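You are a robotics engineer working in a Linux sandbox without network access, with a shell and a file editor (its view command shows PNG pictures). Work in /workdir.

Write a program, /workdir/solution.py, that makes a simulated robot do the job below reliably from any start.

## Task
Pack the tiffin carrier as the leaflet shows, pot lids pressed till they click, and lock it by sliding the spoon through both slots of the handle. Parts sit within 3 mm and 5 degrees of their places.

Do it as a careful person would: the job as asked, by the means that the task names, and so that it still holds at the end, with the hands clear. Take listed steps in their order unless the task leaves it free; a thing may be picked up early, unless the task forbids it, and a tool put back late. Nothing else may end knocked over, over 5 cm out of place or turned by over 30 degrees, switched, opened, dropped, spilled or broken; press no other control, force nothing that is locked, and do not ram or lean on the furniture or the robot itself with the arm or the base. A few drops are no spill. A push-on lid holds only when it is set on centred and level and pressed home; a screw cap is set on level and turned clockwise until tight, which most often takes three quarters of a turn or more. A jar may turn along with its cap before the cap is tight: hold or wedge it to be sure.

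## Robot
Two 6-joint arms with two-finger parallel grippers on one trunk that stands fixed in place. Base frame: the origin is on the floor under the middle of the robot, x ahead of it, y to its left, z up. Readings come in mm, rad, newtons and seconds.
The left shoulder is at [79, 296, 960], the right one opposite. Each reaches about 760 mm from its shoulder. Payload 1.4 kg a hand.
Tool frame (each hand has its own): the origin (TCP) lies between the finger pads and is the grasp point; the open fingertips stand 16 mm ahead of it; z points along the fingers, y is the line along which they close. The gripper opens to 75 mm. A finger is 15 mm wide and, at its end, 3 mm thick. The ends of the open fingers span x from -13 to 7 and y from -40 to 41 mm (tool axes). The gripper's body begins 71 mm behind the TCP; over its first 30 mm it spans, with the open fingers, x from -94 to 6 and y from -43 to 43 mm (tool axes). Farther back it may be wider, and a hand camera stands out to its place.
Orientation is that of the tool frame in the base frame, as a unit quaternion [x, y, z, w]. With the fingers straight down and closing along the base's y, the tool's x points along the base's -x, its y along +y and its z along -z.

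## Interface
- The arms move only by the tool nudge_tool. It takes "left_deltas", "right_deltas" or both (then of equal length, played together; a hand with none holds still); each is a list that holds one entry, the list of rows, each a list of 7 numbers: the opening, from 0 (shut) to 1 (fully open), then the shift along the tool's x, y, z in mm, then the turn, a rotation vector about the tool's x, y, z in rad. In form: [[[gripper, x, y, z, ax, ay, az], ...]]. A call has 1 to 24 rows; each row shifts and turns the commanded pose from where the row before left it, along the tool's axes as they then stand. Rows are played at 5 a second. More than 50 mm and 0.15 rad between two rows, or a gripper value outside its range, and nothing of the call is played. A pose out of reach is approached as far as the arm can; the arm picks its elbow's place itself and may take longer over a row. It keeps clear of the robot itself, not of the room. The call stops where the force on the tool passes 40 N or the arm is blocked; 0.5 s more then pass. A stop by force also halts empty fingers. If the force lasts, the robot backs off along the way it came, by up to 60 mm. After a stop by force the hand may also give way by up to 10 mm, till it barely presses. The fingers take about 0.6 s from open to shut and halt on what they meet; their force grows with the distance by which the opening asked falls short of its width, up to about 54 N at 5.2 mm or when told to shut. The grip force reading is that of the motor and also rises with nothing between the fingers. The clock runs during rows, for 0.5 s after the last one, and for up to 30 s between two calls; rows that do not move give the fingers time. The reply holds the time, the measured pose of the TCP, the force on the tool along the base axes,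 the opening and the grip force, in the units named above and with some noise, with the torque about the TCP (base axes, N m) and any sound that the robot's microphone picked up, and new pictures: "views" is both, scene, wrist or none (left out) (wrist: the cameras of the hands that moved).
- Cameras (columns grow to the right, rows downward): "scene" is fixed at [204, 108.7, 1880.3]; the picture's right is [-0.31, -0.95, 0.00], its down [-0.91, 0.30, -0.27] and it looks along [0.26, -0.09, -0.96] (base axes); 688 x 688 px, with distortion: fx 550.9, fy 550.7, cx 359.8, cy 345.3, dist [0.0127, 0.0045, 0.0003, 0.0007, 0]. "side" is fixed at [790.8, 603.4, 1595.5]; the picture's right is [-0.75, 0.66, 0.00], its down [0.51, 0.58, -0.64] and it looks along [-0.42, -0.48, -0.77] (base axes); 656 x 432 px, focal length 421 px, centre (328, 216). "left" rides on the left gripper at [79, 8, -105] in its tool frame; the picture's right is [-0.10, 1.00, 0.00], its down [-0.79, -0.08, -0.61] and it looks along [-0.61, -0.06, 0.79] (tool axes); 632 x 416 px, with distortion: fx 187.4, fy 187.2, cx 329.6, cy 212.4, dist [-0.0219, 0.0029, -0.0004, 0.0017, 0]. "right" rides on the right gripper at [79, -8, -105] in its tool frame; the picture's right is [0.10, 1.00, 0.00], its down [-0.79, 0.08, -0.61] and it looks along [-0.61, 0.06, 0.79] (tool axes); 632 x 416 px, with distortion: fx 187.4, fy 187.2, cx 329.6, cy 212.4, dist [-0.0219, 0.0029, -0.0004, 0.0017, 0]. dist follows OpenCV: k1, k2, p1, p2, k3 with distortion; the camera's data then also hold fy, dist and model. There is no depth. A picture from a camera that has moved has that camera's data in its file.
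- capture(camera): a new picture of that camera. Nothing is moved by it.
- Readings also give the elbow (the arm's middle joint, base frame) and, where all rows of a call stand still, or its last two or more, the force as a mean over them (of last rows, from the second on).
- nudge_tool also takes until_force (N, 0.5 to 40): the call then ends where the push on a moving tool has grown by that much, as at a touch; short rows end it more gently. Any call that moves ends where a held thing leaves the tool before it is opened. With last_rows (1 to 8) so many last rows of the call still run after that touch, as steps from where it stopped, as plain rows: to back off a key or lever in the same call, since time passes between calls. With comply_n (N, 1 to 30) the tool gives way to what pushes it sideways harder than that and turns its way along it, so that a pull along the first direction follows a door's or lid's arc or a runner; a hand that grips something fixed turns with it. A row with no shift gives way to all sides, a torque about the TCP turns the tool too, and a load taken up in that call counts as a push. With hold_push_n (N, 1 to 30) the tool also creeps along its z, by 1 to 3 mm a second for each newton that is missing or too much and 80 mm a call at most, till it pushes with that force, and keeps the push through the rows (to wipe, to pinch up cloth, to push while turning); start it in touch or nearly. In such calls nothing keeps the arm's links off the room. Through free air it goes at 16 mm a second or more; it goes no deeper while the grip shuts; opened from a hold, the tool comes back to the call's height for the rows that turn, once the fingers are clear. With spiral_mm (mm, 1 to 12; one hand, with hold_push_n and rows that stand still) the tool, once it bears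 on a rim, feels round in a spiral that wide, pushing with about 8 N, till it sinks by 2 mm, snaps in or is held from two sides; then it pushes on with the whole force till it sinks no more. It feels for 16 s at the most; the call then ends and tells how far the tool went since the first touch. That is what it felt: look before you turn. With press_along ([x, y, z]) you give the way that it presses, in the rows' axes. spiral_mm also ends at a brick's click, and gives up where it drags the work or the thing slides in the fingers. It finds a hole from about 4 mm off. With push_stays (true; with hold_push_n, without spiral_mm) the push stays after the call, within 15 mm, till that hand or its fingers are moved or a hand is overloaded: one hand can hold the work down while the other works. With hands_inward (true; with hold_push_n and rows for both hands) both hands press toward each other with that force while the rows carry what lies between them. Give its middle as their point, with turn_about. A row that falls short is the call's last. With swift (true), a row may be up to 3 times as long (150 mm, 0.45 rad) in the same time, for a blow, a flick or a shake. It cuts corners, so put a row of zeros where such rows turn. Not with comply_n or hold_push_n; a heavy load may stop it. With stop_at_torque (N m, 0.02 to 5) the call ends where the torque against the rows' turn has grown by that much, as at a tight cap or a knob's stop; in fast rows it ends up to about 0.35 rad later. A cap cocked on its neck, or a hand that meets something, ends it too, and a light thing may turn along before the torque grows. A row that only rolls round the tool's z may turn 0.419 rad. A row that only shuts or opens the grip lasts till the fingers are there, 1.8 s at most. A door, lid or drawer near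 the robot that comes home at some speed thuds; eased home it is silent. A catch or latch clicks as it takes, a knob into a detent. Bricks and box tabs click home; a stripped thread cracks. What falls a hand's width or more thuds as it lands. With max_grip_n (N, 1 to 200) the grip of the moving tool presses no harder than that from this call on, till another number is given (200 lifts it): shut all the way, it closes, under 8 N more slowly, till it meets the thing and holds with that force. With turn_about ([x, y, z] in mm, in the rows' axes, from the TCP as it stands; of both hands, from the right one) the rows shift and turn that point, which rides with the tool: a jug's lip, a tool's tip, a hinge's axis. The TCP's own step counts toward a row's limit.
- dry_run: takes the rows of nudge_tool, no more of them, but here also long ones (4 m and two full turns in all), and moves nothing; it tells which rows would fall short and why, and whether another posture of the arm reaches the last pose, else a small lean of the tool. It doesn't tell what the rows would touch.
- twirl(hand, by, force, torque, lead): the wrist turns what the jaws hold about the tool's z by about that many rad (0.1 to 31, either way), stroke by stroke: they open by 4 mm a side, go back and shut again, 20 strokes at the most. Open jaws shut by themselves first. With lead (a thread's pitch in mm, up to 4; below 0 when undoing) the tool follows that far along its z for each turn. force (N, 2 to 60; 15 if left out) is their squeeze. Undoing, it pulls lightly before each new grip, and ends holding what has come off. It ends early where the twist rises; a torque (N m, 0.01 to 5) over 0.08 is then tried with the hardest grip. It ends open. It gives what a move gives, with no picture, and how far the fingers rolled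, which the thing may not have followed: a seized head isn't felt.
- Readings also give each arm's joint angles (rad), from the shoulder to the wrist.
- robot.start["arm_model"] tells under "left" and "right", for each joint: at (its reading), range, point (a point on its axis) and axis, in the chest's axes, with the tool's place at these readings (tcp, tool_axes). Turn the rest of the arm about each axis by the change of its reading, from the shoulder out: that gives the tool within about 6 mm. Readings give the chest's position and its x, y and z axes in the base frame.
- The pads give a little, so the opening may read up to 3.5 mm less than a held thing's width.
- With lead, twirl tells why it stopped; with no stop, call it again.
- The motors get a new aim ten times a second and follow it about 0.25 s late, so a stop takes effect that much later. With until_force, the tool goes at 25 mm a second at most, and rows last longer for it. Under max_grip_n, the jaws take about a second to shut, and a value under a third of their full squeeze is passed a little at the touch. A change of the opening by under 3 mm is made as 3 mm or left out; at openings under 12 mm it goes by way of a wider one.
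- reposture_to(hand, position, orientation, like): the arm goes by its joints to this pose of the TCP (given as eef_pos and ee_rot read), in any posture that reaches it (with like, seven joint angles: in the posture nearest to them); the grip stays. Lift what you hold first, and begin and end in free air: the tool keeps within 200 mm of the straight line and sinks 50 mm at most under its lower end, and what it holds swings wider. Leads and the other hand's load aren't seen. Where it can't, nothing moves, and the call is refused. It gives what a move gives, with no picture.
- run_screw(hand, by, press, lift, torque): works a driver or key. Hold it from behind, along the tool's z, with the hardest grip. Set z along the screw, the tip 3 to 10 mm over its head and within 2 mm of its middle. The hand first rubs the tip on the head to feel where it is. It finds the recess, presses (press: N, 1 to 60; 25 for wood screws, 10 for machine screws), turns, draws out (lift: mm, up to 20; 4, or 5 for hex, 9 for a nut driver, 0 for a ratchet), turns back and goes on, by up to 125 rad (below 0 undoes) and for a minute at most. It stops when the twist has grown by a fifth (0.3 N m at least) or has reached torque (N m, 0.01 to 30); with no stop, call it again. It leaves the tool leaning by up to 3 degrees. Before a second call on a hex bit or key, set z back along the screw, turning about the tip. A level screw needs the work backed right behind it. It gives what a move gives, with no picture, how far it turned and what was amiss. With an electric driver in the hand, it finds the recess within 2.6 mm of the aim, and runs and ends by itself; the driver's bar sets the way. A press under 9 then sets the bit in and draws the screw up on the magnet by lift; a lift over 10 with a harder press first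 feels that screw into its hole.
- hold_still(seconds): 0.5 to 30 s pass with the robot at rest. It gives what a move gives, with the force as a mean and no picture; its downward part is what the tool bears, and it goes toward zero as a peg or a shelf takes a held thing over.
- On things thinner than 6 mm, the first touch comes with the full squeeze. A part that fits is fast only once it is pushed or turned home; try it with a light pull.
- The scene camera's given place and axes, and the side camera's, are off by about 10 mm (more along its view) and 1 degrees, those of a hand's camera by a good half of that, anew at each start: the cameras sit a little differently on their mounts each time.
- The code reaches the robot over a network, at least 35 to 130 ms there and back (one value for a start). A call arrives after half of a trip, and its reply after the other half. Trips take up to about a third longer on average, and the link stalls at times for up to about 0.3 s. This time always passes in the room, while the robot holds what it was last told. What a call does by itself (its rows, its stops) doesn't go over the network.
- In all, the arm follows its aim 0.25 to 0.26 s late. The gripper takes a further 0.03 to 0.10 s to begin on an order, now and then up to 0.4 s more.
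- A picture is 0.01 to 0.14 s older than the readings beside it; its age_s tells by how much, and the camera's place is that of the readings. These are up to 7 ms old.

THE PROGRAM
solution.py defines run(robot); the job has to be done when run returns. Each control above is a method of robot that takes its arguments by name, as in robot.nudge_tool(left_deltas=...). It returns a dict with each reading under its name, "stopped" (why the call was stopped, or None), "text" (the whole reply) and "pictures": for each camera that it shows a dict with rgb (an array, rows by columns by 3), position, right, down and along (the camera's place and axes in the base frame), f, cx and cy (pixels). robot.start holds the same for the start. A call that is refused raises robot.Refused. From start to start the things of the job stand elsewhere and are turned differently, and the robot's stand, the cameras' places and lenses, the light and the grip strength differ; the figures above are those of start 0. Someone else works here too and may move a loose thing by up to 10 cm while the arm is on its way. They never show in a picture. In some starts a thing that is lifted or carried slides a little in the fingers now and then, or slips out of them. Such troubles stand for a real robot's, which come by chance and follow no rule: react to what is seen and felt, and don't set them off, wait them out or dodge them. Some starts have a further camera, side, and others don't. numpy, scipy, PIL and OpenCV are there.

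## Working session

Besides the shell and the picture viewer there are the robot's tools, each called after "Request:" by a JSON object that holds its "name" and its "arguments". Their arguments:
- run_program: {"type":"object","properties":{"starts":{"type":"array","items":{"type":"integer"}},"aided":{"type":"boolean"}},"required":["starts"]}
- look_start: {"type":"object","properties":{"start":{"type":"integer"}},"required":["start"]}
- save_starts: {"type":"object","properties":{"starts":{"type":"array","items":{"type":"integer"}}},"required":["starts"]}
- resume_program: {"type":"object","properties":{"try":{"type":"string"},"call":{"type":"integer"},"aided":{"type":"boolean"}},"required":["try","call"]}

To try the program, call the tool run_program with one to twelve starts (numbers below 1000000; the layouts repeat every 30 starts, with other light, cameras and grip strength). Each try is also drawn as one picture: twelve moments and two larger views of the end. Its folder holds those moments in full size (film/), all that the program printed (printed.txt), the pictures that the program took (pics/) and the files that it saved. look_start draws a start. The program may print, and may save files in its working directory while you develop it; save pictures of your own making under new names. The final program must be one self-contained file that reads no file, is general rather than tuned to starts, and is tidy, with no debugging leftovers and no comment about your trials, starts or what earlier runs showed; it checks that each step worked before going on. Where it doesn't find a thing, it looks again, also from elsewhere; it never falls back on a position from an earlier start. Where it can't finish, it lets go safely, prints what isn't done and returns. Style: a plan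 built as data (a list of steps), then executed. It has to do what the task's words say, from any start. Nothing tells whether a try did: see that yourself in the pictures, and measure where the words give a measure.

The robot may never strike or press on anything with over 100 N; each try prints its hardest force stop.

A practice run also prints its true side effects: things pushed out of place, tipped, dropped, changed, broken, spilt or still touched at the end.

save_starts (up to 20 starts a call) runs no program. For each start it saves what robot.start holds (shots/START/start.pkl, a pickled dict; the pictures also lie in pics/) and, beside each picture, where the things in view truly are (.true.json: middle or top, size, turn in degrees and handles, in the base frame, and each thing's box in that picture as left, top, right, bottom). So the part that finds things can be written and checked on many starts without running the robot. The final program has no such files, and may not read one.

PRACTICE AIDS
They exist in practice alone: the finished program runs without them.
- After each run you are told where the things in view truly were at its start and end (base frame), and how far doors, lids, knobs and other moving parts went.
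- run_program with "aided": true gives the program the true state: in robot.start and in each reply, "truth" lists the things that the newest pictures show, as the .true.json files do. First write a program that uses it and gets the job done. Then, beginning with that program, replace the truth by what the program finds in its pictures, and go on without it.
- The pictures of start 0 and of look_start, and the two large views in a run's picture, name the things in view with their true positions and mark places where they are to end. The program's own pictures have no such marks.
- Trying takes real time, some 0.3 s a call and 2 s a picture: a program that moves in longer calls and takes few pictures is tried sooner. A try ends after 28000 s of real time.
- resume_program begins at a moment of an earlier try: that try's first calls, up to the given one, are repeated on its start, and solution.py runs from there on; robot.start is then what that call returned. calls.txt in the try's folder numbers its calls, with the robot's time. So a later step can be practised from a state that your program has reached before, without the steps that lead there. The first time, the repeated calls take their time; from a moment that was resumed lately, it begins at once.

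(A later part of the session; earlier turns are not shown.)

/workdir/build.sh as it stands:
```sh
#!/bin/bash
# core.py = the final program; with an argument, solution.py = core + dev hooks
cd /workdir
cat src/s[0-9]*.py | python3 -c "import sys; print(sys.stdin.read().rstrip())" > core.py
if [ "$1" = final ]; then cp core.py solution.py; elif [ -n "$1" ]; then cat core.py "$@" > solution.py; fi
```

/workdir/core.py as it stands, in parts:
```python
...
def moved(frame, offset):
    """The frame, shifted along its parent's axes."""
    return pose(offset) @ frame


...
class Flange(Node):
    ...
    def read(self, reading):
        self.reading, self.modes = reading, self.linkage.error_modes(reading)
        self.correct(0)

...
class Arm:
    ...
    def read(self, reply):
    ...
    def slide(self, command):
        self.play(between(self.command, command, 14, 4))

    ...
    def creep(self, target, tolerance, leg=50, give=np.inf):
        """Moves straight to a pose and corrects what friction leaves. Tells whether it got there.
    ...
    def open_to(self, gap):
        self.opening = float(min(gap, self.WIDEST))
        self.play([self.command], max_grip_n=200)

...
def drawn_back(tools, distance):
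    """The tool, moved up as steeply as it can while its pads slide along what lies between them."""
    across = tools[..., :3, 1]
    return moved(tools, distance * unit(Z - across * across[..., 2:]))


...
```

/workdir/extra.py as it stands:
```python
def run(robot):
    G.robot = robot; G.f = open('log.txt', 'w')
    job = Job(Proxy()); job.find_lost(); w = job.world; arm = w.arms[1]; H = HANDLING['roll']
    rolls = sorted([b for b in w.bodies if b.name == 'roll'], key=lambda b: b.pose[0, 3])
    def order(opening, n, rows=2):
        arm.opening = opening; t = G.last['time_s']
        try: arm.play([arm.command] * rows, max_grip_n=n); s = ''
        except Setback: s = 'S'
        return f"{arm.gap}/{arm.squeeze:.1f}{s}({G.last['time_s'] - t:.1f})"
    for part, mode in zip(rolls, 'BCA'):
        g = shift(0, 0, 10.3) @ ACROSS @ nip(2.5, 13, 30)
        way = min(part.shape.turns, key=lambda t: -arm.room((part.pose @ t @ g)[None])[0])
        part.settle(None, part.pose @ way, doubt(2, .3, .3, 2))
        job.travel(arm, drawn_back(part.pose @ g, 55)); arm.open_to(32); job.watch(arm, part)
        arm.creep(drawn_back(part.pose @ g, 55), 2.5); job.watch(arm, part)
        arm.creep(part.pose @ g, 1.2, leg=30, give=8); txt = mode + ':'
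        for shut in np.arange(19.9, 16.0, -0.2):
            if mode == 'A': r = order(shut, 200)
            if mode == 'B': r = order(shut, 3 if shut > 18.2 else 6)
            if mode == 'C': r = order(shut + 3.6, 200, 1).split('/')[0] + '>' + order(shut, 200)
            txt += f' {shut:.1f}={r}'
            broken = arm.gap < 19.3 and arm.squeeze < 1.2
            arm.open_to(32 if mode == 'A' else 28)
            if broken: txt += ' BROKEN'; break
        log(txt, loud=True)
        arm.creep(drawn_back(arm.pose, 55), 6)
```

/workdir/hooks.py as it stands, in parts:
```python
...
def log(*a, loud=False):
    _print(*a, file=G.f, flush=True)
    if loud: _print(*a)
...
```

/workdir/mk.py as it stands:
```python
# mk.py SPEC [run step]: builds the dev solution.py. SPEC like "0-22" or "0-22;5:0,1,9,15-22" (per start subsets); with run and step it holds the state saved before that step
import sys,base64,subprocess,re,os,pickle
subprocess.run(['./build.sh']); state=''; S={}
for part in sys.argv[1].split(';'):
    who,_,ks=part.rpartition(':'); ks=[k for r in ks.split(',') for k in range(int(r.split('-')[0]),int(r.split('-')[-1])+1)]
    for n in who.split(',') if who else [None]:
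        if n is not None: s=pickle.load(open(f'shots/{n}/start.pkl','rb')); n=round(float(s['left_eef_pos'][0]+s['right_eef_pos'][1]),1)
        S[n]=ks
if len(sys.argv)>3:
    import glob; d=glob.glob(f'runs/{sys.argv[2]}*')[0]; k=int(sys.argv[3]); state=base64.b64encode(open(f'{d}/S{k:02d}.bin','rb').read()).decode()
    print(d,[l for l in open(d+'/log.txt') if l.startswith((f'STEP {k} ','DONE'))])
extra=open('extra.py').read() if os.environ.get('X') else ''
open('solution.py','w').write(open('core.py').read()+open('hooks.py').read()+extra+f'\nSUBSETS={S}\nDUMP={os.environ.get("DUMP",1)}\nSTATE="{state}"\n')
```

Request:
{"name": "run_program", "arguments": {"starts": [92,93,37,43], "aided": true}}

```text
start 92: the program ran to its end; ended at 188 s after 146 calls; force stops 0; side effects: tc roll0 broken; tc roll1 broken; tc roll2 broken; picture: runs/031_start92/film.png
truly, at the start (base frame, mm): red tin middle [370.0, 295.0, 787.0], turned -90.0 degrees; chutney pot middle [320.0, -215.0, 776.0], turned 0.0 degrees; chutney pot middle [320.0, -285.0, 776.0], turned -90.0 degrees; chutney pot middle [320.0, -355.0, 776.0], turned -90.0 degrees; pitha roll middle [293.0, -440.0, 769.0], turned -90.0 degrees; cross divider middle [500.0, -240.0, 777.0], turned 0.0 degrees; orange laddoo middle [470.0, -367.0, 777.0], turned 0.0 degrees; white coconut laddoo middle [470.0, -437.0, 777.0], turned 0.0 degrees; green tin middle [530.0, 295.0, 787.0], turned -90.0 degrees; orange laddoo middle [540.0, -367.0, 777.0], turned 0.0 degrees; pitha roll middle [345.0, -440.0, 769.0], turned -90.0 degrees; pitha roll middle [397.0, -440.0, 769.0], turned -90.0 degrees; white coconut laddoo middle [540.0, -437.0, 777.0], turned 0.0 degrees; carrier lid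 middle [514.0, 147.0, 771.0], turned 2.0 degrees; carrier handle middle [360.0, -50.0, 798.0], turned -90.0 degrees; locking spoon middle [275.0, -72.0, 775.0], turned -90.0 degrees
truly, at the end (base frame, mm): red tin middle [370.0, 295.0, 787.0], turned -90.0 degrees; chutney pot middle [320.0, -215.0, 776.0], turned 0.0 degrees; chutney pot middle [320.0, -285.0, 776.0], turned -90.0 degrees; chutney pot middle [320.0, -355.0, 776.0], turned -90.0 degrees; pitha roll middle [292.0, -440.0, 769.0], turned -90.0 degrees; cross divider middle [500.0, -240.0, 777.0], turned 0.0 degrees; orange laddoo middle [470.0, -367.0, 777.0], turned 0.0 degrees; white coconut laddoo middle [470.0, -437.0, 777.0], turned 0.0 degrees; green tin middle [530.0, 295.0, 787.0], turned -90.0 degrees; orange laddoo middle [540.0, -367.0, 777.0], turned 0.0 degrees; pitha roll middle [346.0, -440.0, 769.0], turned -90.0 degrees; pitha roll middle [397.0, -440.0, 769.0], turned -90.0 degrees; white coconut laddoo middle [540.0, -437.0, 777.0], turned 0.0 degrees; carrier lid middle [514.0, 147.0, 771.0], turned 2.0 degrees; carrier handle middle [360.0, -50.0, 798.0], turned -90.0 degrees; locking spoon middle [275.0, -72.0, 775.0], turned -90.0 degrees
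B: 19.9=19.5/1.6(1.6) 19.7=18.6/3.7(1.2) 19.5=18.9/3.0(1.2) 19.3=19.2/1.8(1.1) 19.1=17.7/5.2(1.2) 18.9=18.6/3.4(1.6) 18.7=18.6/2.6(1.6) 18.5=18.6/3.2S(1.3) 18.3=18.9/2.2(1.2) 18.1=18.6/3.8(1.6) 17.9=17.4/6.5S(1.4) 17.7=17.4/7.7S(1.4) 17.5=17.4/7.0S(1.6) 17.3=17.7/5.5(1.4) 17.1=17.4/6.0(1.4) 16.9=10.5/20.4S(1.7) 16.7=16.5/0.0(1.5) BROKEN
C: 19.9=23.4>19.8/2.0(1.0) 19.7=23.7>20.1/0.8(1.2) 19.5=23.1>19.5/2.4(1.0) 19.3=22.5>19.8/1.5(1.0) 19.1=22.8>19.2/2.5S(1.0) 18.9=22.2>17.7/5.2(1.0) 18.7=22.8>19.2/1.7(1.3) 18.5=22.2>18.9/3.2(1.0) 18.3=21.9>17.7/5.7(1.0) 18.1=21.6>18.3/3.8(1.0) 17.9=21.3>17.4/6.9S(1.1) 17.7=21.3>18.3/4.0(1.0) 17.5=21.3>17.7/5.4(1.0) 17.3=21.0>17.7/4.6(1.0) 17.1=21.0>17.1/6.8S(1.2) 16.9=20.4>17.4/5.9(1.2) 16.7=20.7>17.1/7.5(1.2) 16.5=20.1>16.8/8.3(1.0) 16.3=20.1>16.8/8.5(1.0) 16.1=19.8>11.7/3.0S(1.4)
A: 19.9=18.3/3.9(1.4) 19.7=19.8/1.5(1.2) 19.5=19.5/0.0(1.9) 19.3=19.5/0.0(1.0) 19.1=19.5/0.0(1.2) 18.9=18.6/0.0(1.2) BROKEN

start 93: the program ran to its end; ended at 191 s after 135 calls; force stops 0; side effects: tc roll0 broken; tc roll1 broken; tc roll2 broken; picture: runs/031_start93/film.png
truly, at the start (base frame, mm): red tin middle [470.0, 395.0, 787.0], turned -90.0 degrees; chutney pot middle [420.0, -115.0, 776.0], turned 0.0 degrees; chutney pot middle [420.0, -185.0, 776.0], turned -90.0 degrees; chutney pot middle [420.0, -255.0, 776.0], turned -90.0 degrees; pitha roll middle [393.0, -340.0, 769.0], turned -90.0 degrees; cross divider middle [600.0, -140.0, 777.0], turned 0.0 degrees; orange laddoo middle [570.0, -267.0, 777.0], turned 0.0 degrees; white coconut laddoo middle [570.0, -337.0, 777.0], turned 0.0 degrees; green tin middle [630.0, 397.0, 787.0], turned -90.0 degrees; orange laddoo middle [640.0, -267.0, 777.0], turned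 0.0 degrees; pitha roll middle [445.0, -340.0, 769.0], turned -90.0 degrees; pitha roll middle [497.0, -340.0, 769.0], turned -90.0 degrees; white coconut laddoo middle [640.0, -337.0, 777.0], turned 0.0 degrees; carrier lid middle [593.0, 262.0, 791.0], turned -11.0 degrees; carrier handle middle [460.0, 50.0, 798.0], turned -90.0 degrees; locking spoon middle [375.0, 28.0, 775.0], turned -90.0 degrees
truly, at the end (base frame, mm): red tin middle [470.0, 395.0, 787.0], turned -90.0 degrees; chutney pot middle [420.0, -115.0, 776.0], turned 0.0 degrees; chutney pot middle [420.0, -185.0, 776.0], turned -90.0 degrees; chutney pot middle [420.0, -255.0, 776.0], turned -90.0 degrees; pitha roll middle [396.0, -340.0, 769.0], turned -89.0 degrees; cross divider middle [600.0, -140.0, 777.0], turned 0.0 degrees; orange laddoo middle [570.0, -267.0, 777.0], turned 0.0 degrees; white coconut laddoo middle [570.0, -337.0, 777.0], turned 0.0 degrees; green tin middle [630.0, 397.0, 787.0], turned -90.0 degrees; orange laddoo middle [640.0, -267.0, 777.0], turned 0.0 degrees; pitha roll middle [446.0, -340.0, 769.0], turned -90.0 degrees; pitha roll middle [497.0, -341.0, 769.0], turned -90.0 degrees; white coconut laddoo middle [640.0, -337.0, 777.0], turned 0.0 degrees; carrier lid middle [593.0, 262.0, 791.0], turned -11.0 degrees; carrier handle middle [460.0, 50.0, 798.0], turned -90.0 degrees; locking spoon middle [375.0, 28.0, 775.0], turned -90.0 degrees
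B: 19.9=20.2/1.9(1.3) 19.7=19.4/1.5(1.4) 19.5=20.9/1.8(1.4) 19.3=18.7/3.4(1.6) 19.1=18.4/3.5(1.5) 18.9=19.1/1.7S(1.3) 18.7=19.4/2.5(1.4) 18.5=17.6/10.2(1.1) 18.3=17.6/5.9S(1.5) 18.1=18.4/3.4(1.6) 17.9=17.6/5.9(1.8) 17.7=16.6/10.7S(1.5) 17.5=18.4/3.3(1.8) 17.3=17.3/6.7S(1.6) 17.1=17.3/7.3S(1.7) 16.9=17.3/7.1(1.8) 16.7=16.2/0.2S(1.8) BROKEN
C: 19.9=23.4>18.4/2.9(1.0) 19.7=23.4>19.8/2.0(0.9) 19.5=22.7>19.8/0.0(1.5) 19.3=22.7>18.7/0.1(0.9) BROKEN
A: 19.9=20.2/1.6(1.0) 19.7=18.4/3.6(1.4) 19.5=19.4/1.5(1.1) 19.3=18.0/3.7(1.3) 19.1=19.4/1.7(1.4) 18.9=18.4/4.6(1.4) 18.7=18.7/3.2(1.1) 18.5=17.6/5.5(1.4) 18.3=18.4/3.0S(1.1) 18.1=17.3/5.7S(1.0) 17.9=18.0/4.8S(1.1) 17.7=17.3/6.8S(1.0) 17.5=18.0/4.5(1.2) 17.3=18.0/5.3(1.1) 17.1=17.6/4.7(1.2) 16.9=17.6/5.2(1.2) 16.7=16.9/8.1(1.4) 16.5=11.2/20.1S(1.0) 16.3=16.2/0.1(1.2) BROKEN

start 37: the program ran to its end; ended at 155 s after 115 calls; force stops 0; side effects: tc roll0 broken; tc roll1 broken; tc roll2 broken; picture: runs/031_start37/film.png
truly, at the start (base frame, mm): red tin middle [420.0, 395.0, 787.0], turned -90.0 degrees; chutney pot middle [370.0, -115.0, 776.0], turned 0.0 degrees; chutney pot middle [370.0, -185.0, 776.0], turned -90.0 degrees; chutney pot middle [370.0, -255.0, 776.0], turned -90.0 degrees; pitha roll middle [343.0, -340.0, 769.0], turned -90.0 degrees; cross divider middle [550.0, -140.0, 777.0], turned 0.0 degrees; orange laddoo middle [520.0, -267.0, 777.0], turned 0.0 degrees; white coconut laddoo middle [520.0, -337.0, 777.0], turned 0.0 degrees; green tin middle [580.0, 398.0, 787.0], turned -90.0 degrees; orange laddoo middle [590.0, -267.0, 777.0], turned 0.0 degrees; pitha roll middle [395.0, -340.0, 769.0], turned -90.0 degrees; pitha roll middle [447.0, -340.0, 769.0], turned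 -90.0 degrees; white coconut laddoo middle [590.0, -337.0, 777.0], turned 0.0 degrees; carrier lid middle [551.0, 259.0, 771.0], turned -5.0 degrees; carrier handle middle [410.0, 50.0, 798.0], turned -90.0 degrees; locking spoon middle [325.0, 28.0, 775.0], turned -90.0 degrees
truly, at the end (base frame, mm): red tin middle [420.0, 395.0, 787.0], turned -90.0 degrees; chutney pot middle [370.0, -115.0, 776.0], turned 0.0 degrees; chutney pot middle [370.0, -185.0, 776.0], turned -90.0 degrees; chutney pot middle [370.0, -255.0, 776.0], turned -90.0 degrees; pitha roll middle [343.0, -340.0, 769.0], turned -90.0 degrees; cross divider middle [550.0, -140.0, 777.0], turned 0.0 degrees; orange laddoo middle [520.0, -267.0, 777.0], turned 0.0 degrees; white coconut laddoo middle [520.0, -337.0, 777.0], turned 0.0 degrees; green tin middle [580.0, 398.0, 787.0], turned -90.0 degrees; orange laddoo middle [590.0, -267.0, 777.0], turned 0.0 degrees; pitha roll middle [396.0, -340.0, 769.0], turned -90.0 degrees; pitha roll middle [448.0, -340.0, 769.0], turned -89.0 degrees; white coconut laddoo middle [590.0, -337.0, 777.0], turned 0.0 degrees; carrier lid middle [551.0, 259.0, 771.0], turned -5.0 degrees; carrier handle middle [410.0, 50.0, 798.0], turned -90.0 degrees; locking spoon middle [325.0, 28.0, 775.0], turned -90.0 degrees
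B: 19.9=19.5/2.1(1.7) 19.7=18.5/3.1(1.3) 19.5=19.0/2.5(1.5) 19.3=18.7/3.5(1.6) 19.1=18.5/3.9(1.6) 18.9=19.0/3.1(1.4) 18.7=19.2/2.1(1.4) 18.5=18.7/3.5(1.4) 18.3=18.5/3.5(1.6) 18.1=18.5/3.3(1.6) 17.9=17.2/6.9S(1.5) 17.7=16.4/9.8S(1.5) 17.5=17.4/5.0S(1.6) 17.3=17.7/4.4(1.9) 17.1=16.6/7.8S(1.6) 16.9=16.6/7.8S(1.5) 16.7=16.6/0.0S(1.7) BROKEN
C: 19.9=23.7>19.8/1.1(1.1) 19.7=23.9>20.0/1.1(1.0) 19.5=22.9>19.2/2.4(1.0) 19.3=23.4>19.5/1.6(1.3) 19.1=22.6>17.9/4.5(1.1) 18.9=22.9>19.2/2.3(1.2) 18.7=22.4>18.7/3.1S(1.2) 18.5=21.8>17.7/5.6(1.1) 18.3=21.6>17.4/6.2S(0.9) 18.1=21.3>17.4/6.1S(1.3) 17.9=21.3>17.2/6.9S(1.1) 17.7=21.3>18.2/0.0S(1.1) BROKEN
A: 19.9=20.0/0.0(2.1) 19.7=20.0/0.0(1.2) 19.5=19.0/0.0(1.2) BROKEN

start 43: the program ran to its end; ended at 172 s after 141 calls; force stops 0; side effects: tc roll0 broken; tc roll1 broken; tc roll2 broken; picture: runs/031_start43/film.png
truly, at the start (base frame, mm): red tin middle [470.0, 245.0, 787.0], turned -90.0 degrees; chutney pot middle [420.0, -265.0, 776.0], turned 0.0 degrees; chutney pot middle [420.0, -335.0, 776.0], turned -90.0 degrees; chutney pot middle [420.0, -405.0, 776.0], turned -90.0 degrees; pitha roll middle [393.0, -490.0, 769.0], turned -90.0 degrees; cross divider middle [600.0, -290.0, 777.0], turned 0.0 degrees; orange laddoo middle [570.0, -417.0, 777.0], turned 0.0 degrees; white coconut laddoo middle [570.0, -487.0, 777.0], turned 0.0 degrees; green tin middle [631.0, 247.0, 787.0], turned -90.0 degrees; orange laddoo middle [640.0, -417.0, 777.0], turned 0.0 degrees; pitha roll middle [445.0, -490.0, 769.0], turned -90.0 degrees; pitha roll middle [497.0, -490.0, 769.0], turned -90.0 degrees; white coconut laddoo middle [640.0, -487.0, 777.0], turned 0.0 degrees; carrier lid middle [599.0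, 111.0, 791.0], turned 0.0 degrees; carrier handle middle [460.0, -100.0, 798.0], turned -90.0 degrees; locking spoon middle [375.0, -122.0, 775.0], turned -90.0 degrees
truly, at the end (base frame, mm): red tin middle [470.0, 245.0, 787.0], turned -90.0 degrees; chutney pot middle [420.0, -265.0, 776.0], turned 0.0 degrees; chutney pot middle [420.0, -335.0, 776.0], turned -90.0 degrees; chutney pot middle [420.0, -405.0, 776.0], turned -90.0 degrees; pitha roll middle [392.0, -490.0, 769.0], turned -90.0 degrees; cross divider middle [600.0, -290.0, 777.0], turned 0.0 degrees; orange laddoo middle [570.0, -417.0, 777.0], turned 0.0 degrees; white coconut laddoo middle [570.0, -487.0, 777.0], turned 0.0 degrees; green tin middle [631.0, 247.0, 787.0], turned -90.0 degrees; orange laddoo middle [640.0, -417.0, 777.0], turned 0.0 degrees; pitha roll middle [445.0, -491.0, 769.0], turned -90.0 degrees; pitha roll middle [497.0, -490.0, 769.0], turned -90.0 degrees; white coconut laddoo middle [640.0, -487.0, 777.0], turned 0.0 degrees; carrier lid middle [599.0, 111.0, 791.0], turned 0.0 degrees; carrier handle middle [460.0, -100.0, 798.0], turned -90.0 degrees; locking spoon middle [375.0, -122.0, 775.0], turned -90.0 degrees
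B: 19.9=19.8/1.9(1.6) 19.7=18.6/3.4(1.5) 19.5=18.4/4.1(1.5) 19.3=18.4/3.5(1.6) 19.1=18.9/2.6(1.4) 18.9=18.6/3.0(1.6) 18.7=18.4/4.1(1.6) 18.5=18.4/4.2(1.5) 18.3=18.9/2.3(1.3) 18.1=17.5/5.9(1.3) 17.9=18.4/3.8(1.6) 17.7=17.2/6.9S(1.5) 17.5=17.2/7.6S(1.5) 17.3=17.2/6.9S(1.5) 17.1=17.7/5.7(1.7) 16.9=17.9/5.0S(2.0) 16.7=16.6/10.6S(1.6) 16.5=16.3/11.3S(2.0) 16.3=17.9/5.2(1.9) 16.1=16.3/0.1S(1.8) BROKEN
C: 19.9=23.2>18.4/4.1(1.0) 19.7=23.5>19.8/1.9(1.0) 19.5=22.8>18.2/4.5(1.0) 19.3=23.0>19.6/1.6(0.9) 19.1=22.5>18.4/3.6(0.9) 18.9=22.3>18.2/3.9(1.0) 18.7=22.3>18.9/3.3S(1.0) 18.5=21.9>17.9/4.9S(0.9) 18.3=22.1>18.6/3.0(0.9) 18.1=21.6>18.4/3.9(0.9) 17.9=21.4>18.2/4.9S(1.2) 17.7=21.2>17.5/6.5(0.9) 17.5=21.4>17.0/8.4S(1.0) 17.3=20.9>17.0/8.1S(1.0) 17.1=20.9>17.9/4.8(1.0) 16.9=20.2>17.2/0.1S(0.9) BROKEN
A: 19.9=18.2/4.1(1.4) 19.7=19.6/1.9(1.2) 19.5=19.3/0.1(1.9) 19.3=19.3/0.1(1.1) 19.1=19.3/0.1(1.2) 18.9=19.3/0.0(1.2) 18.7=18.4/0.1(1.2) BROKEN
```

```bash
cd /workdir && python3 - <<'E'
s=open('extra.py').read()
a=s.index("        for shut in np.arange"); b=s.index("        arm.creep(drawn_back(arm.pose, 55), 6)")
s=s[:a]+'''        gaps, forces, stops = [], [], 0
        for k in range(45 if mode != 'A' else 32):
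            if mode == 'B': r = order(19.5, 3)
            if mode == 'C': r = order(19.3, 1.5)
            if mode == 'A': r = order(19.3, 1) + '>' + order(19.3, 3)
            txt += ' ' + r; gaps.append(arm.gap); forces.append(arm.squeeze); stops += 'S' in r
            broken = arm.gap < 19.7 and arm.squeeze < 0.4 and len(forces) > 1 and forces[-2] < 0.4
            arm.open_to(27)
            if broken: break
        log(txt); log(mode, len(gaps), 'gap', np.percentile(gaps, [0, 10, 50, 90, 100]), 'F', np.percentile(forces, [0, 10, 50, 90, 100]), 'S', stops, 'BROKEN' * broken, loud=True)
'''+s[b:]
open('extra.py','w').write(s)
E
X=1 DUMP=0 python3 mk.py "0-22"
```

```text
(no output)
```

Request:
{"name": "run_program", "arguments": {"starts": [92,93,37,35], "aided": true}}

```text
start 92: the program ran to its end; ended at 299 s after 248 calls; force stops 0; side effects: tc roll0 broken; tc roll2 broken; picture: runs/032_start92/film.png
truly, at the start (base frame, mm): red tin middle [370.0, 295.0, 787.0], turned -90.0 degrees; chutney pot middle [320.0, -215.0, 776.0], turned 0.0 degrees; chutney pot middle [320.0, -285.0, 776.0], turned -90.0 degrees; chutney pot middle [320.0, -355.0, 776.0], turned -90.0 degrees; pitha roll middle [293.0, -440.0, 769.0], turned -90.0 degrees; cross divider middle [500.0, -240.0, 777.0], turned 0.0 degrees; orange laddoo middle [470.0, -367.0, 777.0], turned 0.0 degrees; white coconut laddoo middle [470.0, -437.0, 777.0], turned 0.0 degrees; green tin middle [530.0, 295.0, 787.0], turned -90.0 degrees; orange laddoo middle [540.0, -367.0, 777.0], turned 0.0 degrees; pitha roll middle [345.0, -440.0, 769.0], turned -90.0 degrees; pitha roll middle [397.0, -440.0, 769.0], turned -90.0 degrees; white coconut laddoo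 middle [540.0, -437.0, 777.0], turned 0.0 degrees; carrier lid middle [514.0, 147.0, 771.0], turned 2.0 degrees; carrier handle middle [360.0, -50.0, 798.0], turned -90.0 degrees; locking spoon middle [275.0, -72.0, 775.0], turned -90.0 degrees
truly, at the end (base frame, mm): red tin middle [370.0, 295.0, 787.0], turned -90.0 degrees; chutney pot middle [320.0, -215.0, 776.0], turned 0.0 degrees; chutney pot middle [320.0, -285.0, 776.0], turned -90.0 degrees; chutney pot middle [320.0, -355.0, 776.0], turned -90.0 degrees; pitha roll middle [294.0, -440.0, 769.0], turned -90.0 degrees; cross divider middle [500.0, -240.0, 777.0], turned 0.0 degrees; orange laddoo middle [470.0, -367.0, 777.0], turned 0.0 degrees; white coconut laddoo middle [470.0, -437.0, 777.0], turned 0.0 degrees; green tin middle [530.0, 295.0, 787.0], turned -90.0 degrees; orange laddoo middle [540.0, -367.0, 777.0], turned 0.0 degrees; pitha roll middle [346.0, -440.0, 769.0], turned -90.0 degrees; pitha roll middle [396.0, -440.0, 769.0], turned -90.0 degrees; white coconut laddoo middle [540.0, -437.0, 777.0], turned 0.0 degrees; carrier lid middle [514.0, 147.0, 771.0], turned 2.0 degrees; carrier handle middle [360.0, -50.0, 798.0], turned -90.0 degrees; locking spoon middle [275.0, -72.0, 775.0], turned -90.0 degrees
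B 37 gap [18.  18.  18.3 19.8 19.8] F [0.  0.  3.9 4.7 4.9] S 3 BROKEN
C 45 gap [17.4 18.7 19.8 20.1 20.7] F [0.3 0.7 1.3 3.1 6.5] S 12 
A 15 gap [18.3 19.4 20.1 20.1 20.1] F [0.  0.  0.1 0.1 1.8] S 1 BROKEN

start 93: the program ran to its end; ended at 287 s after 233 calls; force stops 0; side effects: tc roll2 broken; picture: runs/032_start93/film.png
truly, at the start (base frame, mm): red tin middle [470.0, 395.0, 787.0], turned -90.0 degrees; chutney pot middle [420.0, -115.0, 776.0], turned 0.0 degrees; chutney pot middle [420.0, -185.0, 776.0], turned -90.0 degrees; chutney pot middle [420.0, -255.0, 776.0], turned -90.0 degrees; pitha roll middle [393.0, -340.0, 769.0], turned -90.0 degrees; cross divider middle [600.0, -140.0, 777.0], turned 0.0 degrees; orange laddoo middle [570.0, -267.0, 777.0], turned 0.0 degrees; white coconut laddoo middle [570.0, -337.0, 777.0], turned 0.0 degrees; green tin middle [630.0, 397.0, 787.0], turned -90.0 degrees; orange laddoo middle [640.0, -267.0, 777.0], turned 0.0 degrees; pitha roll middle [445.0, -340.0, 769.0], turned -90.0 degrees; pitha roll middle [497.0, -340.0, 769.0], turned -90.0 degrees; white coconut laddoo middle [640.0, -337.0, 777.0], turned 0.0 degrees; carrier lid middle [593.0, 262.0, 791.0], turned -11.0 degrees; carrier handle middle [460.0, 50.0, 798.0], turned -90.0 degrees; locking spoon middle [375.0, 28.0, 775.0], turned -90.0 degrees
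truly, at the end (base frame, mm): red tin middle [470.0, 395.0, 787.0], turned -90.0 degrees; chutney pot middle [420.0, -115.0, 776.0], turned 0.0 degrees; chutney pot middle [420.0, -185.0, 776.0], turned -90.0 degrees; chutney pot middle [420.0, -255.0, 776.0], turned -90.0 degrees; pitha roll middle [394.0, -340.0, 769.0], turned -90.0 degrees; cross divider middle [600.0, -140.0, 777.0], turned 0.0 degrees; orange laddoo middle [570.0, -267.0, 777.0], turned 0.0 degrees; white coconut laddoo middle [570.0, -337.0, 777.0], turned 0.0 degrees; green tin middle [630.0, 397.0, 787.0], turned -90.0 degrees; orange laddoo middle [640.0, -267.0, 777.0], turned 0.0 degrees; pitha roll middle [444.0, -340.0, 769.0], turned -90.0 degrees; pitha roll middle [496.0, -340.0, 769.0], turned -90.0 degrees; white coconut laddoo middle [640.0, -337.0, 777.0], turned 0.0 degrees; carrier lid middle [593.0, 262.0, 791.0], turned -11.0 degrees; carrier handle middle [460.0, 50.0, 798.0], turned -90.0 degrees; locking spoon middle [375.0, 28.0, 775.0], turned -90.0 degrees
B 45 gap [18.  18.  19.4 20.5 20.9] F [0.6 1.4 2.3 4.5 5.2] S 17 
C 45 gap [18.  18.7 20.2 20.7 20.9] F [0.2 0.9 1.8 3.2 4.3] S 5 
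A 2 gap [18.4 18.5 18.9 19.3 19.4] F [0.  0.  0.1 0.2 0.2] S 1 BROKEN

start 37: the program ran to its end; ended at 290 s after 231 calls; force stops 0; side effects: tc roll0 broken; tc roll2 broken; picture: runs/032_start37/film.png
truly, at the start (base frame, mm): red tin middle [420.0, 395.0, 787.0], turned -90.0 degrees; chutney pot middle [370.0, -115.0, 776.0], turned 0.0 degrees; chutney pot middle [370.0, -185.0, 776.0], turned -90.0 degrees; chutney pot middle [370.0, -255.0, 776.0], turned -90.0 degrees; pitha roll middle [343.0, -340.0, 769.0], turned -90.0 degrees; cross divider middle [550.0, -140.0, 777.0], turned 0.0 degrees; orange laddoo middle [520.0, -267.0, 777.0], turned 0.0 degrees; white coconut laddoo middle [520.0, -337.0, 777.0], turned 0.0 degrees; green tin middle [580.0, 398.0, 787.0], turned -90.0 degrees; orange laddoo middle [590.0, -267.0, 777.0], turned 0.0 degrees; pitha roll middle [395.0, -340.0, 769.0], turned -90.0 degrees; pitha roll middle [447.0, -340.0, 769.0], turned -90.0 degrees; white coconut laddoo middle [590.0, -337.0, 777.0], turned 0.0 degrees; carrier lid middle [551.0, 259.0, 771.0], turned -5.0 degrees; carrier handle middle [410.0, 50.0, 798.0], turned -90.0 degrees; locking spoon middle [325.0, 28.0, 775.0], turned -90.0 degrees
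truly, at the end (base frame, mm): red tin middle [420.0, 395.0, 787.0], turned -90.0 degrees; chutney pot middle [370.0, -115.0, 776.0], turned 0.0 degrees; chutney pot middle [370.0, -185.0, 776.0], turned -90.0 degrees; chutney pot middle [370.0, -255.0, 776.0], turned -90.0 degrees; pitha roll middle [343.0, -340.0, 769.0], turned -90.0 degrees; cross divider middle [550.0, -140.0, 777.0], turned 0.0 degrees; orange laddoo middle [520.0, -267.0, 777.0], turned 0.0 degrees; white coconut laddoo middle [520.0, -337.0, 777.0], turned 0.0 degrees; green tin middle [580.0, 398.0, 787.0], turned -90.0 degrees; orange laddoo middle [590.0, -267.0, 777.0], turned 0.0 degrees; pitha roll middle [397.0, -340.0, 769.0], turned -90.0 degrees; pitha roll middle [446.0, -340.0, 769.0], turned -89.0 degrees; white coconut laddoo middle [590.0, -337.0, 777.0], turned 0.0 degrees; carrier lid middle [551.0, 259.0, 771.0], turned -5.0 degrees; carrier handle middle [410.0, 50.0, 798.0], turned -90.0 degrees; locking spoon middle [325.0, 28.0, 775.0], turned -90.0 degrees
B 45 gap [19.2 20.3 20.3 20.3 20.3] F [0.  0.  0.1 0.2 1.6] S 1 
C 45 gap [17.2 17.4 19.  20.  20. ] F [0.6 1.  2.6 6.1 6.6] S 17 
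A 4 gap [17.9 18.2 19.2 20.2 20.5] F [ 0.   0.   1.  11.1 15.1] S 2 BROKEN

start 35: the program ran to its end; ended at 273 s after 217 calls; force stops 0; side effects: tc roll0 broken; tc roll2 broken; picture: runs/032_start35/film.png
truly, at the start (base frame, mm): red tin middle [420.0, 295.0, 787.0], turned -90.0 degrees; chutney pot middle [370.0, -215.0, 776.0], turned 0.0 degrees; chutney pot middle [370.0, -285.0, 776.0], turned -90.0 degrees; chutney pot middle [370.0, -355.0, 776.0], turned -90.0 degrees; pitha roll middle [343.0, -440.0, 769.0], turned -90.0 degrees; cross divider middle [550.0, -240.0, 777.0], turned 0.0 degrees; orange laddoo middle [520.0, -367.0, 777.0], turned 0.0 degrees; white coconut laddoo middle [520.0, -437.0, 777.0], turned 0.0 degrees; green tin middle [580.0, 295.0, 787.0], turned -90.0 degrees; orange laddoo middle [590.0, -367.0, 777.0], turned 0.0 degrees; pitha roll middle [395.0, -440.0, 769.0], turned -90.0 degrees; pitha roll middle [447.0, -440.0, 769.0], turned -90.0 degrees; white coconut laddoo middle [590.0, -437.0, 777.0], turned 0.0 degrees; carrier lid middle [556.0, 127.0, 771.0], turned 3.0 degrees; carrier handle middle [410.0, -50.0, 798.0], turned -90.0 degrees; locking spoon middle [325.0, -72.0, 775.0], turned -90.0 degrees
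truly, at the end (base frame, mm): red tin middle [420.0, 295.0, 787.0], turned -90.0 degrees; chutney pot middle [370.0, -215.0, 776.0], turned 0.0 degrees; chutney pot middle [370.0, -285.0, 776.0], turned -90.0 degrees; chutney pot middle [370.0, -355.0, 776.0], turned -90.0 degrees; pitha roll middle [343.0, -440.0, 769.0], turned -89.0 degrees; cross divider middle [550.0, -240.0, 777.0], turned 0.0 degrees; orange laddoo middle [520.0, -367.0, 777.0], turned 0.0 degrees; white coconut laddoo middle [520.0, -437.0, 777.0], turned 0.0 degrees; green tin middle [580.0, 295.0, 787.0], turned -90.0 degrees; orange laddoo middle [590.0, -367.0, 777.0], turned 0.0 degrees; pitha roll middle [396.0, -440.0, 769.0], turned -90.0 degrees; pitha roll middle [448.0, -440.0, 769.0], turned -90.0 degrees; white coconut laddoo middle [590.0, -437.0, 777.0], turned 0.0 degrees; carrier lid middle [556.0, 127.0, 771.0], turned 3.0 degrees; carrier handle middle [410.0, -50.0, 798.0], turned -90.0 degrees; locking spoon middle [325.0, -72.0, 775.0], turned -90.0 degrees
B 16 gap [14.6 17.9 18.2 19.6 19.9] F [0.  0.7 3.8 4.8 6.5] S 1 BROKEN
C 45 gap [17.4 17.6 18.8 19.9 20.2] F [ 0.5  1.   2.7  6.3 10.3] S 12 
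A 18 gap [13.2 18.9 19.9 19.9 19.9] F [ 0.   0.1  0.1  0.7 19.1] S 2 BROKEN
```

```bash
cd /workdir; for s in 92 93 37 35; do echo $s; grep -E "^[ABC]:" runs/032_start$s/log.txt | sed 's/(\([0-9.]*\))/@\1/g' | cut -c1-900; done
```

```text
92
B: 18.3/3.7@1.6 18.3/3.8@1.2 18.3/4.2@1.2 18.3/3.6@1.2 18.3/3.9@1.4 18.3/4.2@1.2 18.9/3.1@1.2 18.0/4.9@1.3 18.0/4.1S@1.2 18.0/4.1@1.6 18.3/3.7@1.2 18.3/4.1@1.3 18.3/3.9@1.2 18.9/2.9@1.2 18.0/4.9S@1.2 18.0/4.6@1.2 18.3/4.3@1.2 18.3/4.9@1.2 18.3/4.0@1.2 18.3/4.2@1.2 18.3/4.0@1.2 18.3/4.0@1.2 18.3/4.0@1.2 18.3/4.8@1.2 18.3/4.0@1.2 18.9/2.5@1.2 19.8/0.1S@1.4 19.8/0.1@1.2 19.8/0.0@1.2 19.8/0.0@1.2 19.8/0.1@1.3 19.8/0.0@1.2 19.8/0.1@1.2 19.8/0.1@1.2 19.8/0.0@1.2 19.8/0.0@1.2 18.0/0.2@1.3
C: 20.1/0.9@1.4 20.1/1.7@1.4 20.7/2.2@1.5 19.8/1.2@1.2 20.4/1.3@1.2 18.9/2.8@1.2 20.1/1.9@1.2 17.4/6.5S@1.4 19.8/0.3S@1.3 19.2/1.3S@1.5 19.8/1.4@1.2 20.1/1.5@1.2 19.5/1.9@1.8 19.8/1.3@1.2 18.6/3.5@1.4 19.8/1.7@1.2 20.1/1.0@1.2 19.5/0.9S@1.4 19.8/0.4@1.2 19.5/1.0S@1.4 19.8/1.1@1.4 18.6/3.3S@1.2 19.8/1.0@1.2 20.1/1.7@1.2 20.1/1.1@1.2 19.8/1.2S@1.3 20.1/0.9@1.3 19.2/0.7S@1.4 19.8/1.3@1.2 20.1/0.9@1.4 19.5/1.4S@1.6 19.8/1.2@1.2 20.1/0.7@1.2 20.4/1.8@1.2 19.8/0.8S@1.3 20.1/0.8@1.2 20.1/1.6@1.1 20.1/1.6@1.2 19.5/1.5S@1.4 19.8/1.6@1.2 18.6/3.5@1.2 19.8/0.7@1.2 20.1/0.7@1.2 19.5/1.6S@1.5 18.3/4.3@1.2
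A: 19.8/1.7@1.6>19.8/1.8@1.0 20.1/1.6@1.2>19.2/0.1S@1.1 17.1/0.7@1.2>20.1/0.1@1.1 17.1/0.3@1.2>20.1/0.1@1.0 17.1/0.1@1.2>20.1/0.1@1.0 17.1/0.1@1.2>20.1/0.0@1.0 17.1/0.0@1.2>20.1/0.0@1.0 17.1/0.0@1.2>20.1/0.1@1.0 17.1/0.1@1.2>20.1/0.0@1.0 17.1/0.0@1.2>20.1/0.1@1.0 17.1/0.1@1.1>20.1/0.0@1.0 17.1/0.1@1.2>20.1/0.0@1.0 17.1/0.1@1.2>20.1/0.0@1.0 17.1/0.0@1.4>20.1/0.0@1.0 18.3/0.1@1.2>18.3/0.1@1.0
93
B: 19.4/1.9@1.5 18.4/3.9S@1.2 18.7/2.8@1.2 19.4/0.7S@1.4 19.8/1.7@1.2 18.7/3.0@1.5 20.2/2.0@1.2 18.0/4.4S@1.4 19.4/0.6S@1.4 18.0/5.2S@1.2 20.2/1.9@1.1 18.7/2.9@1.1 20.2/1.7@1.2 20.5/2.7@1.2 19.1/2.5@1.3 20.5/1.9@1.2 20.9/2.0@1.2 20.2/2.0@1.1 20.9/2.3@1.1 20.2/1.7@1.2 18.0/4.0S@1.2 19.4/0.7S@1.4 18.0/4.5S@1.3 18.0/4.6S@1.3 20.5/2.2@1.2 19.8/2.1@1.2 18.7/3.5@1.5 19.8/1.1@1.1 19.4/1.3S@1.4 20.2/1.7@1.2 20.5/1.6@1.2 18.4/3.9S@1.2 20.9/1.6@1.2 18.0/4.3S@1.3 18.4/4.6S@1.2 18.4/3.9S@1.2 18.7/3.0@1.2 20.2/2.2@1.2 18.4/3.8S@1.2 18.4/3.7@1.2 20.5/2.0@1.2 19.8/2.0@1.1 18.0/4.7S@1.2 18.4/3.8S@1.2 18.4/4.0@1.1
C: 19.4/1.5@1.6 19.8/2.2@1.1 18.7/2.6@1.1 20.2/1.8@1.2 20.2/0.9@1.2 18.7/3.1@1.3 18.4/2.9@1.1 20.9/1.7@1.2 20.2/1.8@1.2 20.5/2.0@1.1 19.1/2.5@1.2 20.2/0.9@1.2 18.7/3.3@1.2 20.2/2.1@1.1 20.5/2.2@1.1 19.8/2.0@1.4 20.5/2.6@1.2 20.9/2.1@1.5 20.2/1.8@1.2 20.5/1.6@1.1 18.4/4.3S@1.2 20.9/1.6@1.4 20.2/1.8@1.2 20.2/0.9@1.1 20.5/1.8@1.2 20.9/1.7@1.4 20.2/0.4@1.1 20.5/1.0@1.1 20.9/1.7@1.5 20.2/1.9@1.2 19.4/0.8S@1.4 19.8/1.3@1.2 20.2/1.4@1.2 18.0/3.8S@1.4 19.4/0.2S@1.7 19.8/1.3@1.6 18.7/3.2@1.2 19.8/1.6@1.2 20.2/1.1@1.1 19.4/0.7S@1.3 19.8/1.3@1.1 18.7/3.4@1.2 19.8/1.6@1.2 20.2/1.6@1.2 18.7/2.9@1.2
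A: 20.2/0.7@1.6>19.4/0.2S@0.8 18.4/0.0@1.3>18.4/0.0@1.0
37
B: 19.5/1.6@1.6 19.2/0.1S@1.7 20.3/0.2@1.3 20.3/0.0@1.3 20.3/0.1@1.2 20.3/0.1@1.2 20.3/0.1@1.3 20.3/0.0@1.3 20.3/0.0@1.3 20.3/0.1@1.2 20.3/0.2@1.3 20.3/0.1@1.3 20.3/0.0@1.3 20.3/0.0@1.3 20.3/0.0@1.2 20.3/0.1@1.3 20.3/0.1@1.3 20.3/0.1@1.3 20.3/0.0@1.3 20.3/0.1@1.3 20.3/0.0@1.3 20.3/0.0@1.2 20.3/0.1@1.2 20.3/0.2@1.2 20.3/0.0@1.3 20.3/0.2@1.3 20.3/0.1@1.3 20.3/0.0@1.3 20.3/0.0@1.3 20.3/0.1@1.3 20.3/0.1@1.3 20.3/0.1@1.3 20.3/0.1@1.2 20.3/0.1@1.3 20.3/0.1@1.3 20.3/0.1@1.2 20.3/0.1@1.3 20.3/0.1@1.2 20.3/0.0@1.3 20.3/0.0@1.3 20.3/0.1@1.2 20.3/0.1@1.2 20.3/0.1@1.2 20.3/0.1@1.2 20.3/0.1@1.3
C: 19.5/2.2@1.6 19.8/1.6@1.2 20.0/1.2@1.2 19.5/1.3S@1.4 18.5/3.7@1.2 17.4/6.1S@1.4 19.8/1.4@1.2 20.0/1.0@1.2 18.5/2.9@1.2 19.8/1.2@1.3 20.0/0.9@1.2 17.2/6.6S@1.5 18.7/2.6@1.3 20.0/0.6@1.2 19.2/0.9S@1.5 18.2/4.3@1.6 19.5/1.3S@1.4 20.0/1.7@1.2 18.5/3.6@1.4 19.8/1.4@1.2 20.0/1.6@1.2 17.2/6.6S@1.5 17.4/6.0@1.3 18.2/3.9@1.5 17.4/5.8S@1.3 17.4/5.8S@1.4 18.2/3.6@1.4 17.4/5.5S@1.4 18.7/2.7@1.3 20.0/1.0@1.3 17.2/6.4S@1.4 19.5/1.4S@1.4 20.0/1.7@1.3 19.2/1.0S@1.5 17.4/5.4S@1.4 18.2/3.5S@1.3 18.7/3.1@1.2 20.0/1.3@1.3 19.2/1.5S@1.5 19.0/2.9@1.2 18.7/3.6@1.4 19.8/1.7@1.2 20.0/1.4@1.3 17.2/6.4S@1.5 17.4/5.6S@1.5
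A: 20.5/0.8@1.6>19.5/15.1S@1.0 20.5/2.6@1.3>20.5/1.9@1.0 20.0/1.5@1.2>19.0/0.1S@0.9 17.9/0.1@1.2>17.9/0.0@1.1
35
B: 19.9/1.3@1.6 17.9/4.7@1.2 17.9/4.8@1.2 18.2/4.3@1.3 18.2/3.8@1.3 18.2/3.7@1.2 18.2/4.0@1.2 18.2/3.8@1.2 18.2/3.3@1.2 18.2/4.0@1.2 18.2/3.7@1.2 18.2/3.9@1.5 18.8/2.8@1.3 14.6/6.5S@1.3 19.6/0.0@1.2 19.6/0.0@1.2
C: 19.0/2.8@1.7 18.5/2.7@1.2 19.9/1.8@1.2 17.4/6.2S@1.5 17.6/5.6S@1.5 19.9/0.6@1.3 18.5/3.1@1.5 19.9/1.4@1.3 18.5/3.0@1.2 19.9/0.5@1.3 19.9/1.0@1.2 17.4/6.4S@1.4 17.6/5.8S@1.4 18.5/3.1@1.4 18.8/2.3@1.3 19.3/2.2S@1.7 18.8/2.5@1.5 17.9/7.8@1.2 19.9/1.4S@1.5 18.5/2.8@1.5 19.9/1.5@1.2 20.2/1.0@1.3 17.4/6.1S@1.3 18.2/3.4@1.6 17.6/5.9S@1.4 19.9/1.4@1.3 19.9/1.0@1.3 18.2/10.3@1.2 18.8/2.1@1.2 18.2/10.2@1.2 18.8/3.1@1.3 18.5/3.0@1.6 19.9/0.8@1.3 19.9/1.3@1.2 19.3/0.9S@1.5 19.9/1.4@1.2 19.9/1.7@1.2 17.9/8.4@1.2 18.2/3.7@1.5 17.6/5.8S@1.5 18.5/2.9@1.3 18.8/2.4@1.7 17.4/6.0S@1.5 19.6/1.1S@1.4 19.9/1.0@1.3
A: 19.3/1.4S@1.8>19.3/2.0@1.0 20.7/1.1@1.4>13.2/19.1S@0.8 19.9/0.0@1.3>19.9/0.1@1.0 19.9/0.0@1.7>19.9/0.0@1.0 19.9/0.0@1.3>19.9/0.1@1.0 19.9/0.1@1.3>19.9/0.1@1.1 19.9/0.1@1.3>19.9/0.1@1.0 19.9/0.2@1.2>19.9/0.1@1.1 19.9/0.1@1.2>19.9/0.1@1.0 19.9/0.1@1.3>19.9/0.1@1.0 19.9/0.1@1.3>19.9/0.0@1.0 19.9/0.1@1.2>19.9/0.1@1.0 19.9/0.1@1.3>19.9/0.1@1.0 19.9/0.1@1.3>19.9/0.1@1.1 19.9/0.0@1.2>19.9/0.1@1.1 19.9/0.1@1.2>19.9/0.1@1.1 19.9/0.1@1.2>19.9/0.1@1.1 17.9/0.0@1.3>17.9/0.1@1.0
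```

```bash
cd /workdir && python3 - <<'E'
s=open('extra.py').read()
a=s.index("        gaps, forces, stops = [], [], 0"); b=s.index("        arm.creep(drawn_back(arm.pose, 55), 6)")
s=s[:a]+'''        gaps, forces, stops = [], [], 0
        for k in range(24):
            pre, n = {'B': (22.6, 1.5), 'C': (25.6, 1.5), 'A': (22.6, 200)}[mode]
            r = order(pre, 200, 1).split('/')[0] + '>' + order(19.55, n)
            if k % 2 or 'S' in r:
                c = arm.command
                try: arm.slide(moved(c, 20 * Z)); r += f'^{arm.gap}/{arm.squeeze:.1f}'; arm.slide(c); r += f'v{arm.gap}/{arm.squeeze:.1f}'
                except Setback: r += 'LOST'; arm.slide(c)
            txt += ' ' + r; gaps.append(arm.gap); forces.append(arm.squeeze); stops += 'S' in r
            broken = max(forces[-3:]) < 0.4 and len(forces) > 2
            arm.open_to(32)
            if broken: break
        log(txt); log(mode, len(gaps), 'gap', np.percentile(gaps, [0, 10, 50, 90, 100]), 'F', np.percentile(forces, [0, 10, 50, 90, 100]), 'S', stops, 'BROKEN' * broken, loud=True)
'''+s[b:]
open('extra.py','w').write(s)
E
X=1 DUMP=0 python3 mk.py "0-22"
```

```text
(no output)
```

Request:
{"name": "run_program", "arguments": {"starts": [92,35], "aided": true}}

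```text
start 92: the program ran to its end; ended at 189 s after 159 calls; force stops 0; side effects: tc roll2 broken; picture: runs/033_start92/film.png
truly, at the start (base frame, mm): red tin middle [370.0, 295.0, 787.0], turned -90.0 degrees; chutney pot middle [320.0, -215.0, 776.0], turned 0.0 degrees; chutney pot middle [320.0, -285.0, 776.0], turned -90.0 degrees; chutney pot middle [320.0, -355.0, 776.0], turned -90.0 degrees; pitha roll middle [293.0, -440.0, 769.0], turned -90.0 degrees; cross divider middle [500.0, -240.0, 777.0], turned 0.0 degrees; orange laddoo middle [470.0, -367.0, 777.0], turned 0.0 degrees; white coconut laddoo middle [470.0, -437.0, 777.0], turned 0.0 degrees; green tin middle [530.0, 295.0, 787.0], turned -90.0 degrees; orange laddoo middle [540.0, -367.0, 777.0], turned 0.0 degrees; pitha roll middle [345.0, -440.0, 769.0], turned -90.0 degrees; pitha roll middle [397.0, -440.0, 769.0], turned -90.0 degrees; white coconut laddoo middle [540.0, -437.0, 777.0], turned 0.0 degrees; carrier lid middle [514.0, 147.0, 771.0], turned 2.0 degrees; carrier handle middle [360.0, -50.0, 798.0], turned -90.0 degrees; locking spoon middle [275.0, -72.0, 775.0], turned -90.0 degrees
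truly, at the end (base frame, mm): red tin middle [370.0, 295.0, 787.0], turned -90.0 degrees; chutney pot middle [320.0, -215.0, 776.0], turned 0.0 degrees; chutney pot middle [320.0, -285.0, 776.0], turned -90.0 degrees; chutney pot middle [320.0, -355.0, 776.0], turned -90.0 degrees; pitha roll middle [260.0, -374.0, 769.0], turned -88.0 degrees; cross divider middle [500.0, -240.0, 777.0], turned 0.0 degrees; orange laddoo middle [470.0, -367.0, 777.0], turned 0.0 degrees; white coconut laddoo middle [470.0, -437.0, 777.0], turned 0.0 degrees; green tin middle [530.0, 295.0, 787.0], turned -90.0 degrees; orange laddoo middle [540.0, -367.0, 777.0], turned 0.0 degrees; pitha roll middle [345.0, -441.0, 769.0], turned -90.0 degrees; pitha roll middle [398.0, -440.0, 769.0], turned -90.0 degrees; white coconut laddoo middle [540.0, -437.0, 777.0], turned 0.0 degrees; carrier lid middle [514.0, 147.0, 771.0], turned 2.0 degrees; carrier handle middle [360.0, -50.0, 798.0], turned -90.0 degrees; locking spoon middle [275.0, -72.0, 775.0], turned -90.0 degrees
B 3 gap [18.3 18.3 18.3 18.3 18.3] F [0.  0.  0.1 0.1 0.1] S 0 BROKEN
C 24 gap [18.6 18.6 19.  19.2 19.5] F [1.5 1.7 2.6 3.2 3.5] S 0 
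A 3 gap [19.5 19.5 19.5 19.5 19.5] F [0.1 0.1 0.1 0.1 0.1] S 0 BROKEN

start 35: the program ran to its end; ended at 371 s after 331 calls; force stops 0; side effects: none; picture: runs/033_start35/film.png
truly, at the start (base frame, mm): red tin middle [420.0, 295.0, 787.0], turned -90.0 degrees; chutney pot middle [370.0, -215.0, 776.0], turned 0.0 degrees; chutney pot middle [370.0, -285.0, 776.0], turned -90.0 degrees; chutney pot middle [370.0, -355.0, 776.0], turned -90.0 degrees; pitha roll middle [343.0, -440.0, 769.0], turned -90.0 degrees; cross divider middle [550.0, -240.0, 777.0], turned 0.0 degrees; orange laddoo middle [520.0, -367.0, 777.0], turned 0.0 degrees; white coconut laddoo middle [520.0, -437.0, 777.0], turned 0.0 degrees; green tin middle [580.0, 295.0, 787.0], turned -90.0 degrees; orange laddoo middle [590.0, -367.0, 777.0], turned 0.0 degrees; pitha roll middle [395.0, -440.0, 769.0], turned -90.0 degrees; pitha roll middle [447.0, -440.0, 769.0], turned -90.0 degrees; white coconut laddoo middle [590.0, -437.0, 777.0], turned 0.0 degrees; carrier lid middle [556.0, 127.0, 771.0], turned 3.0 degrees; carrier handle middle [410.0, -50.0, 798.0], turned -90.0 degrees; locking spoon middle [325.0, -72.0, 775.0], turned -90.0 degrees
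truly, at the end (base frame, mm): red tin middle [420.0, 295.0, 787.0], turned -90.0 degrees; chutney pot middle [370.0, -215.0, 776.0], turned 0.0 degrees; chutney pot middle [370.0, -285.0, 776.0], turned -90.0 degrees; chutney pot middle [370.0, -355.0, 776.0], turned -90.0 degrees; pitha roll middle [343.0, -439.0, 769.0], turned -90.0 degrees; cross divider middle [550.0, -240.0, 777.0], turned 0.0 degrees; orange laddoo middle [520.0, -367.0, 777.0], turned 0.0 degrees; white coconut laddoo middle [520.0, -437.0, 777.0], turned 0.0 degrees; green tin middle [580.0, 295.0, 787.0], turned -90.0 degrees; orange laddoo middle [590.0, -367.0, 777.0], turned 0.0 degrees; pitha roll middle [394.0, -440.0, 769.0], turned -89.0 degrees; pitha roll middle [446.0, -441.0, 769.0], turned -90.0 degrees; white coconut laddoo middle [590.0, -437.0, 777.0], turned 0.0 degrees; carrier lid middle [556.0, 127.0, 771.0], turned 3.0 degrees; carrier handle middle [410.0, -50.0, 798.0], turned -90.0 degrees; locking spoon middle [325.0, -72.0, 775.0], turned -90.0 degrees
B 24 gap [18.8 18.8 19.3 19.8 19.9] F [0.7 1.4 2.2 3.1 3.4] S 0 
C 24 gap [18.8 18.8 19.1 19.3 19.3] F [1.5 1.7 2.5 3.1 3.3] S 0 
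A 24 gap [18.2 18.2 19.6 19.9 19.9] F [0.7 0.9 1.6 3.8 4.2] S 0
```

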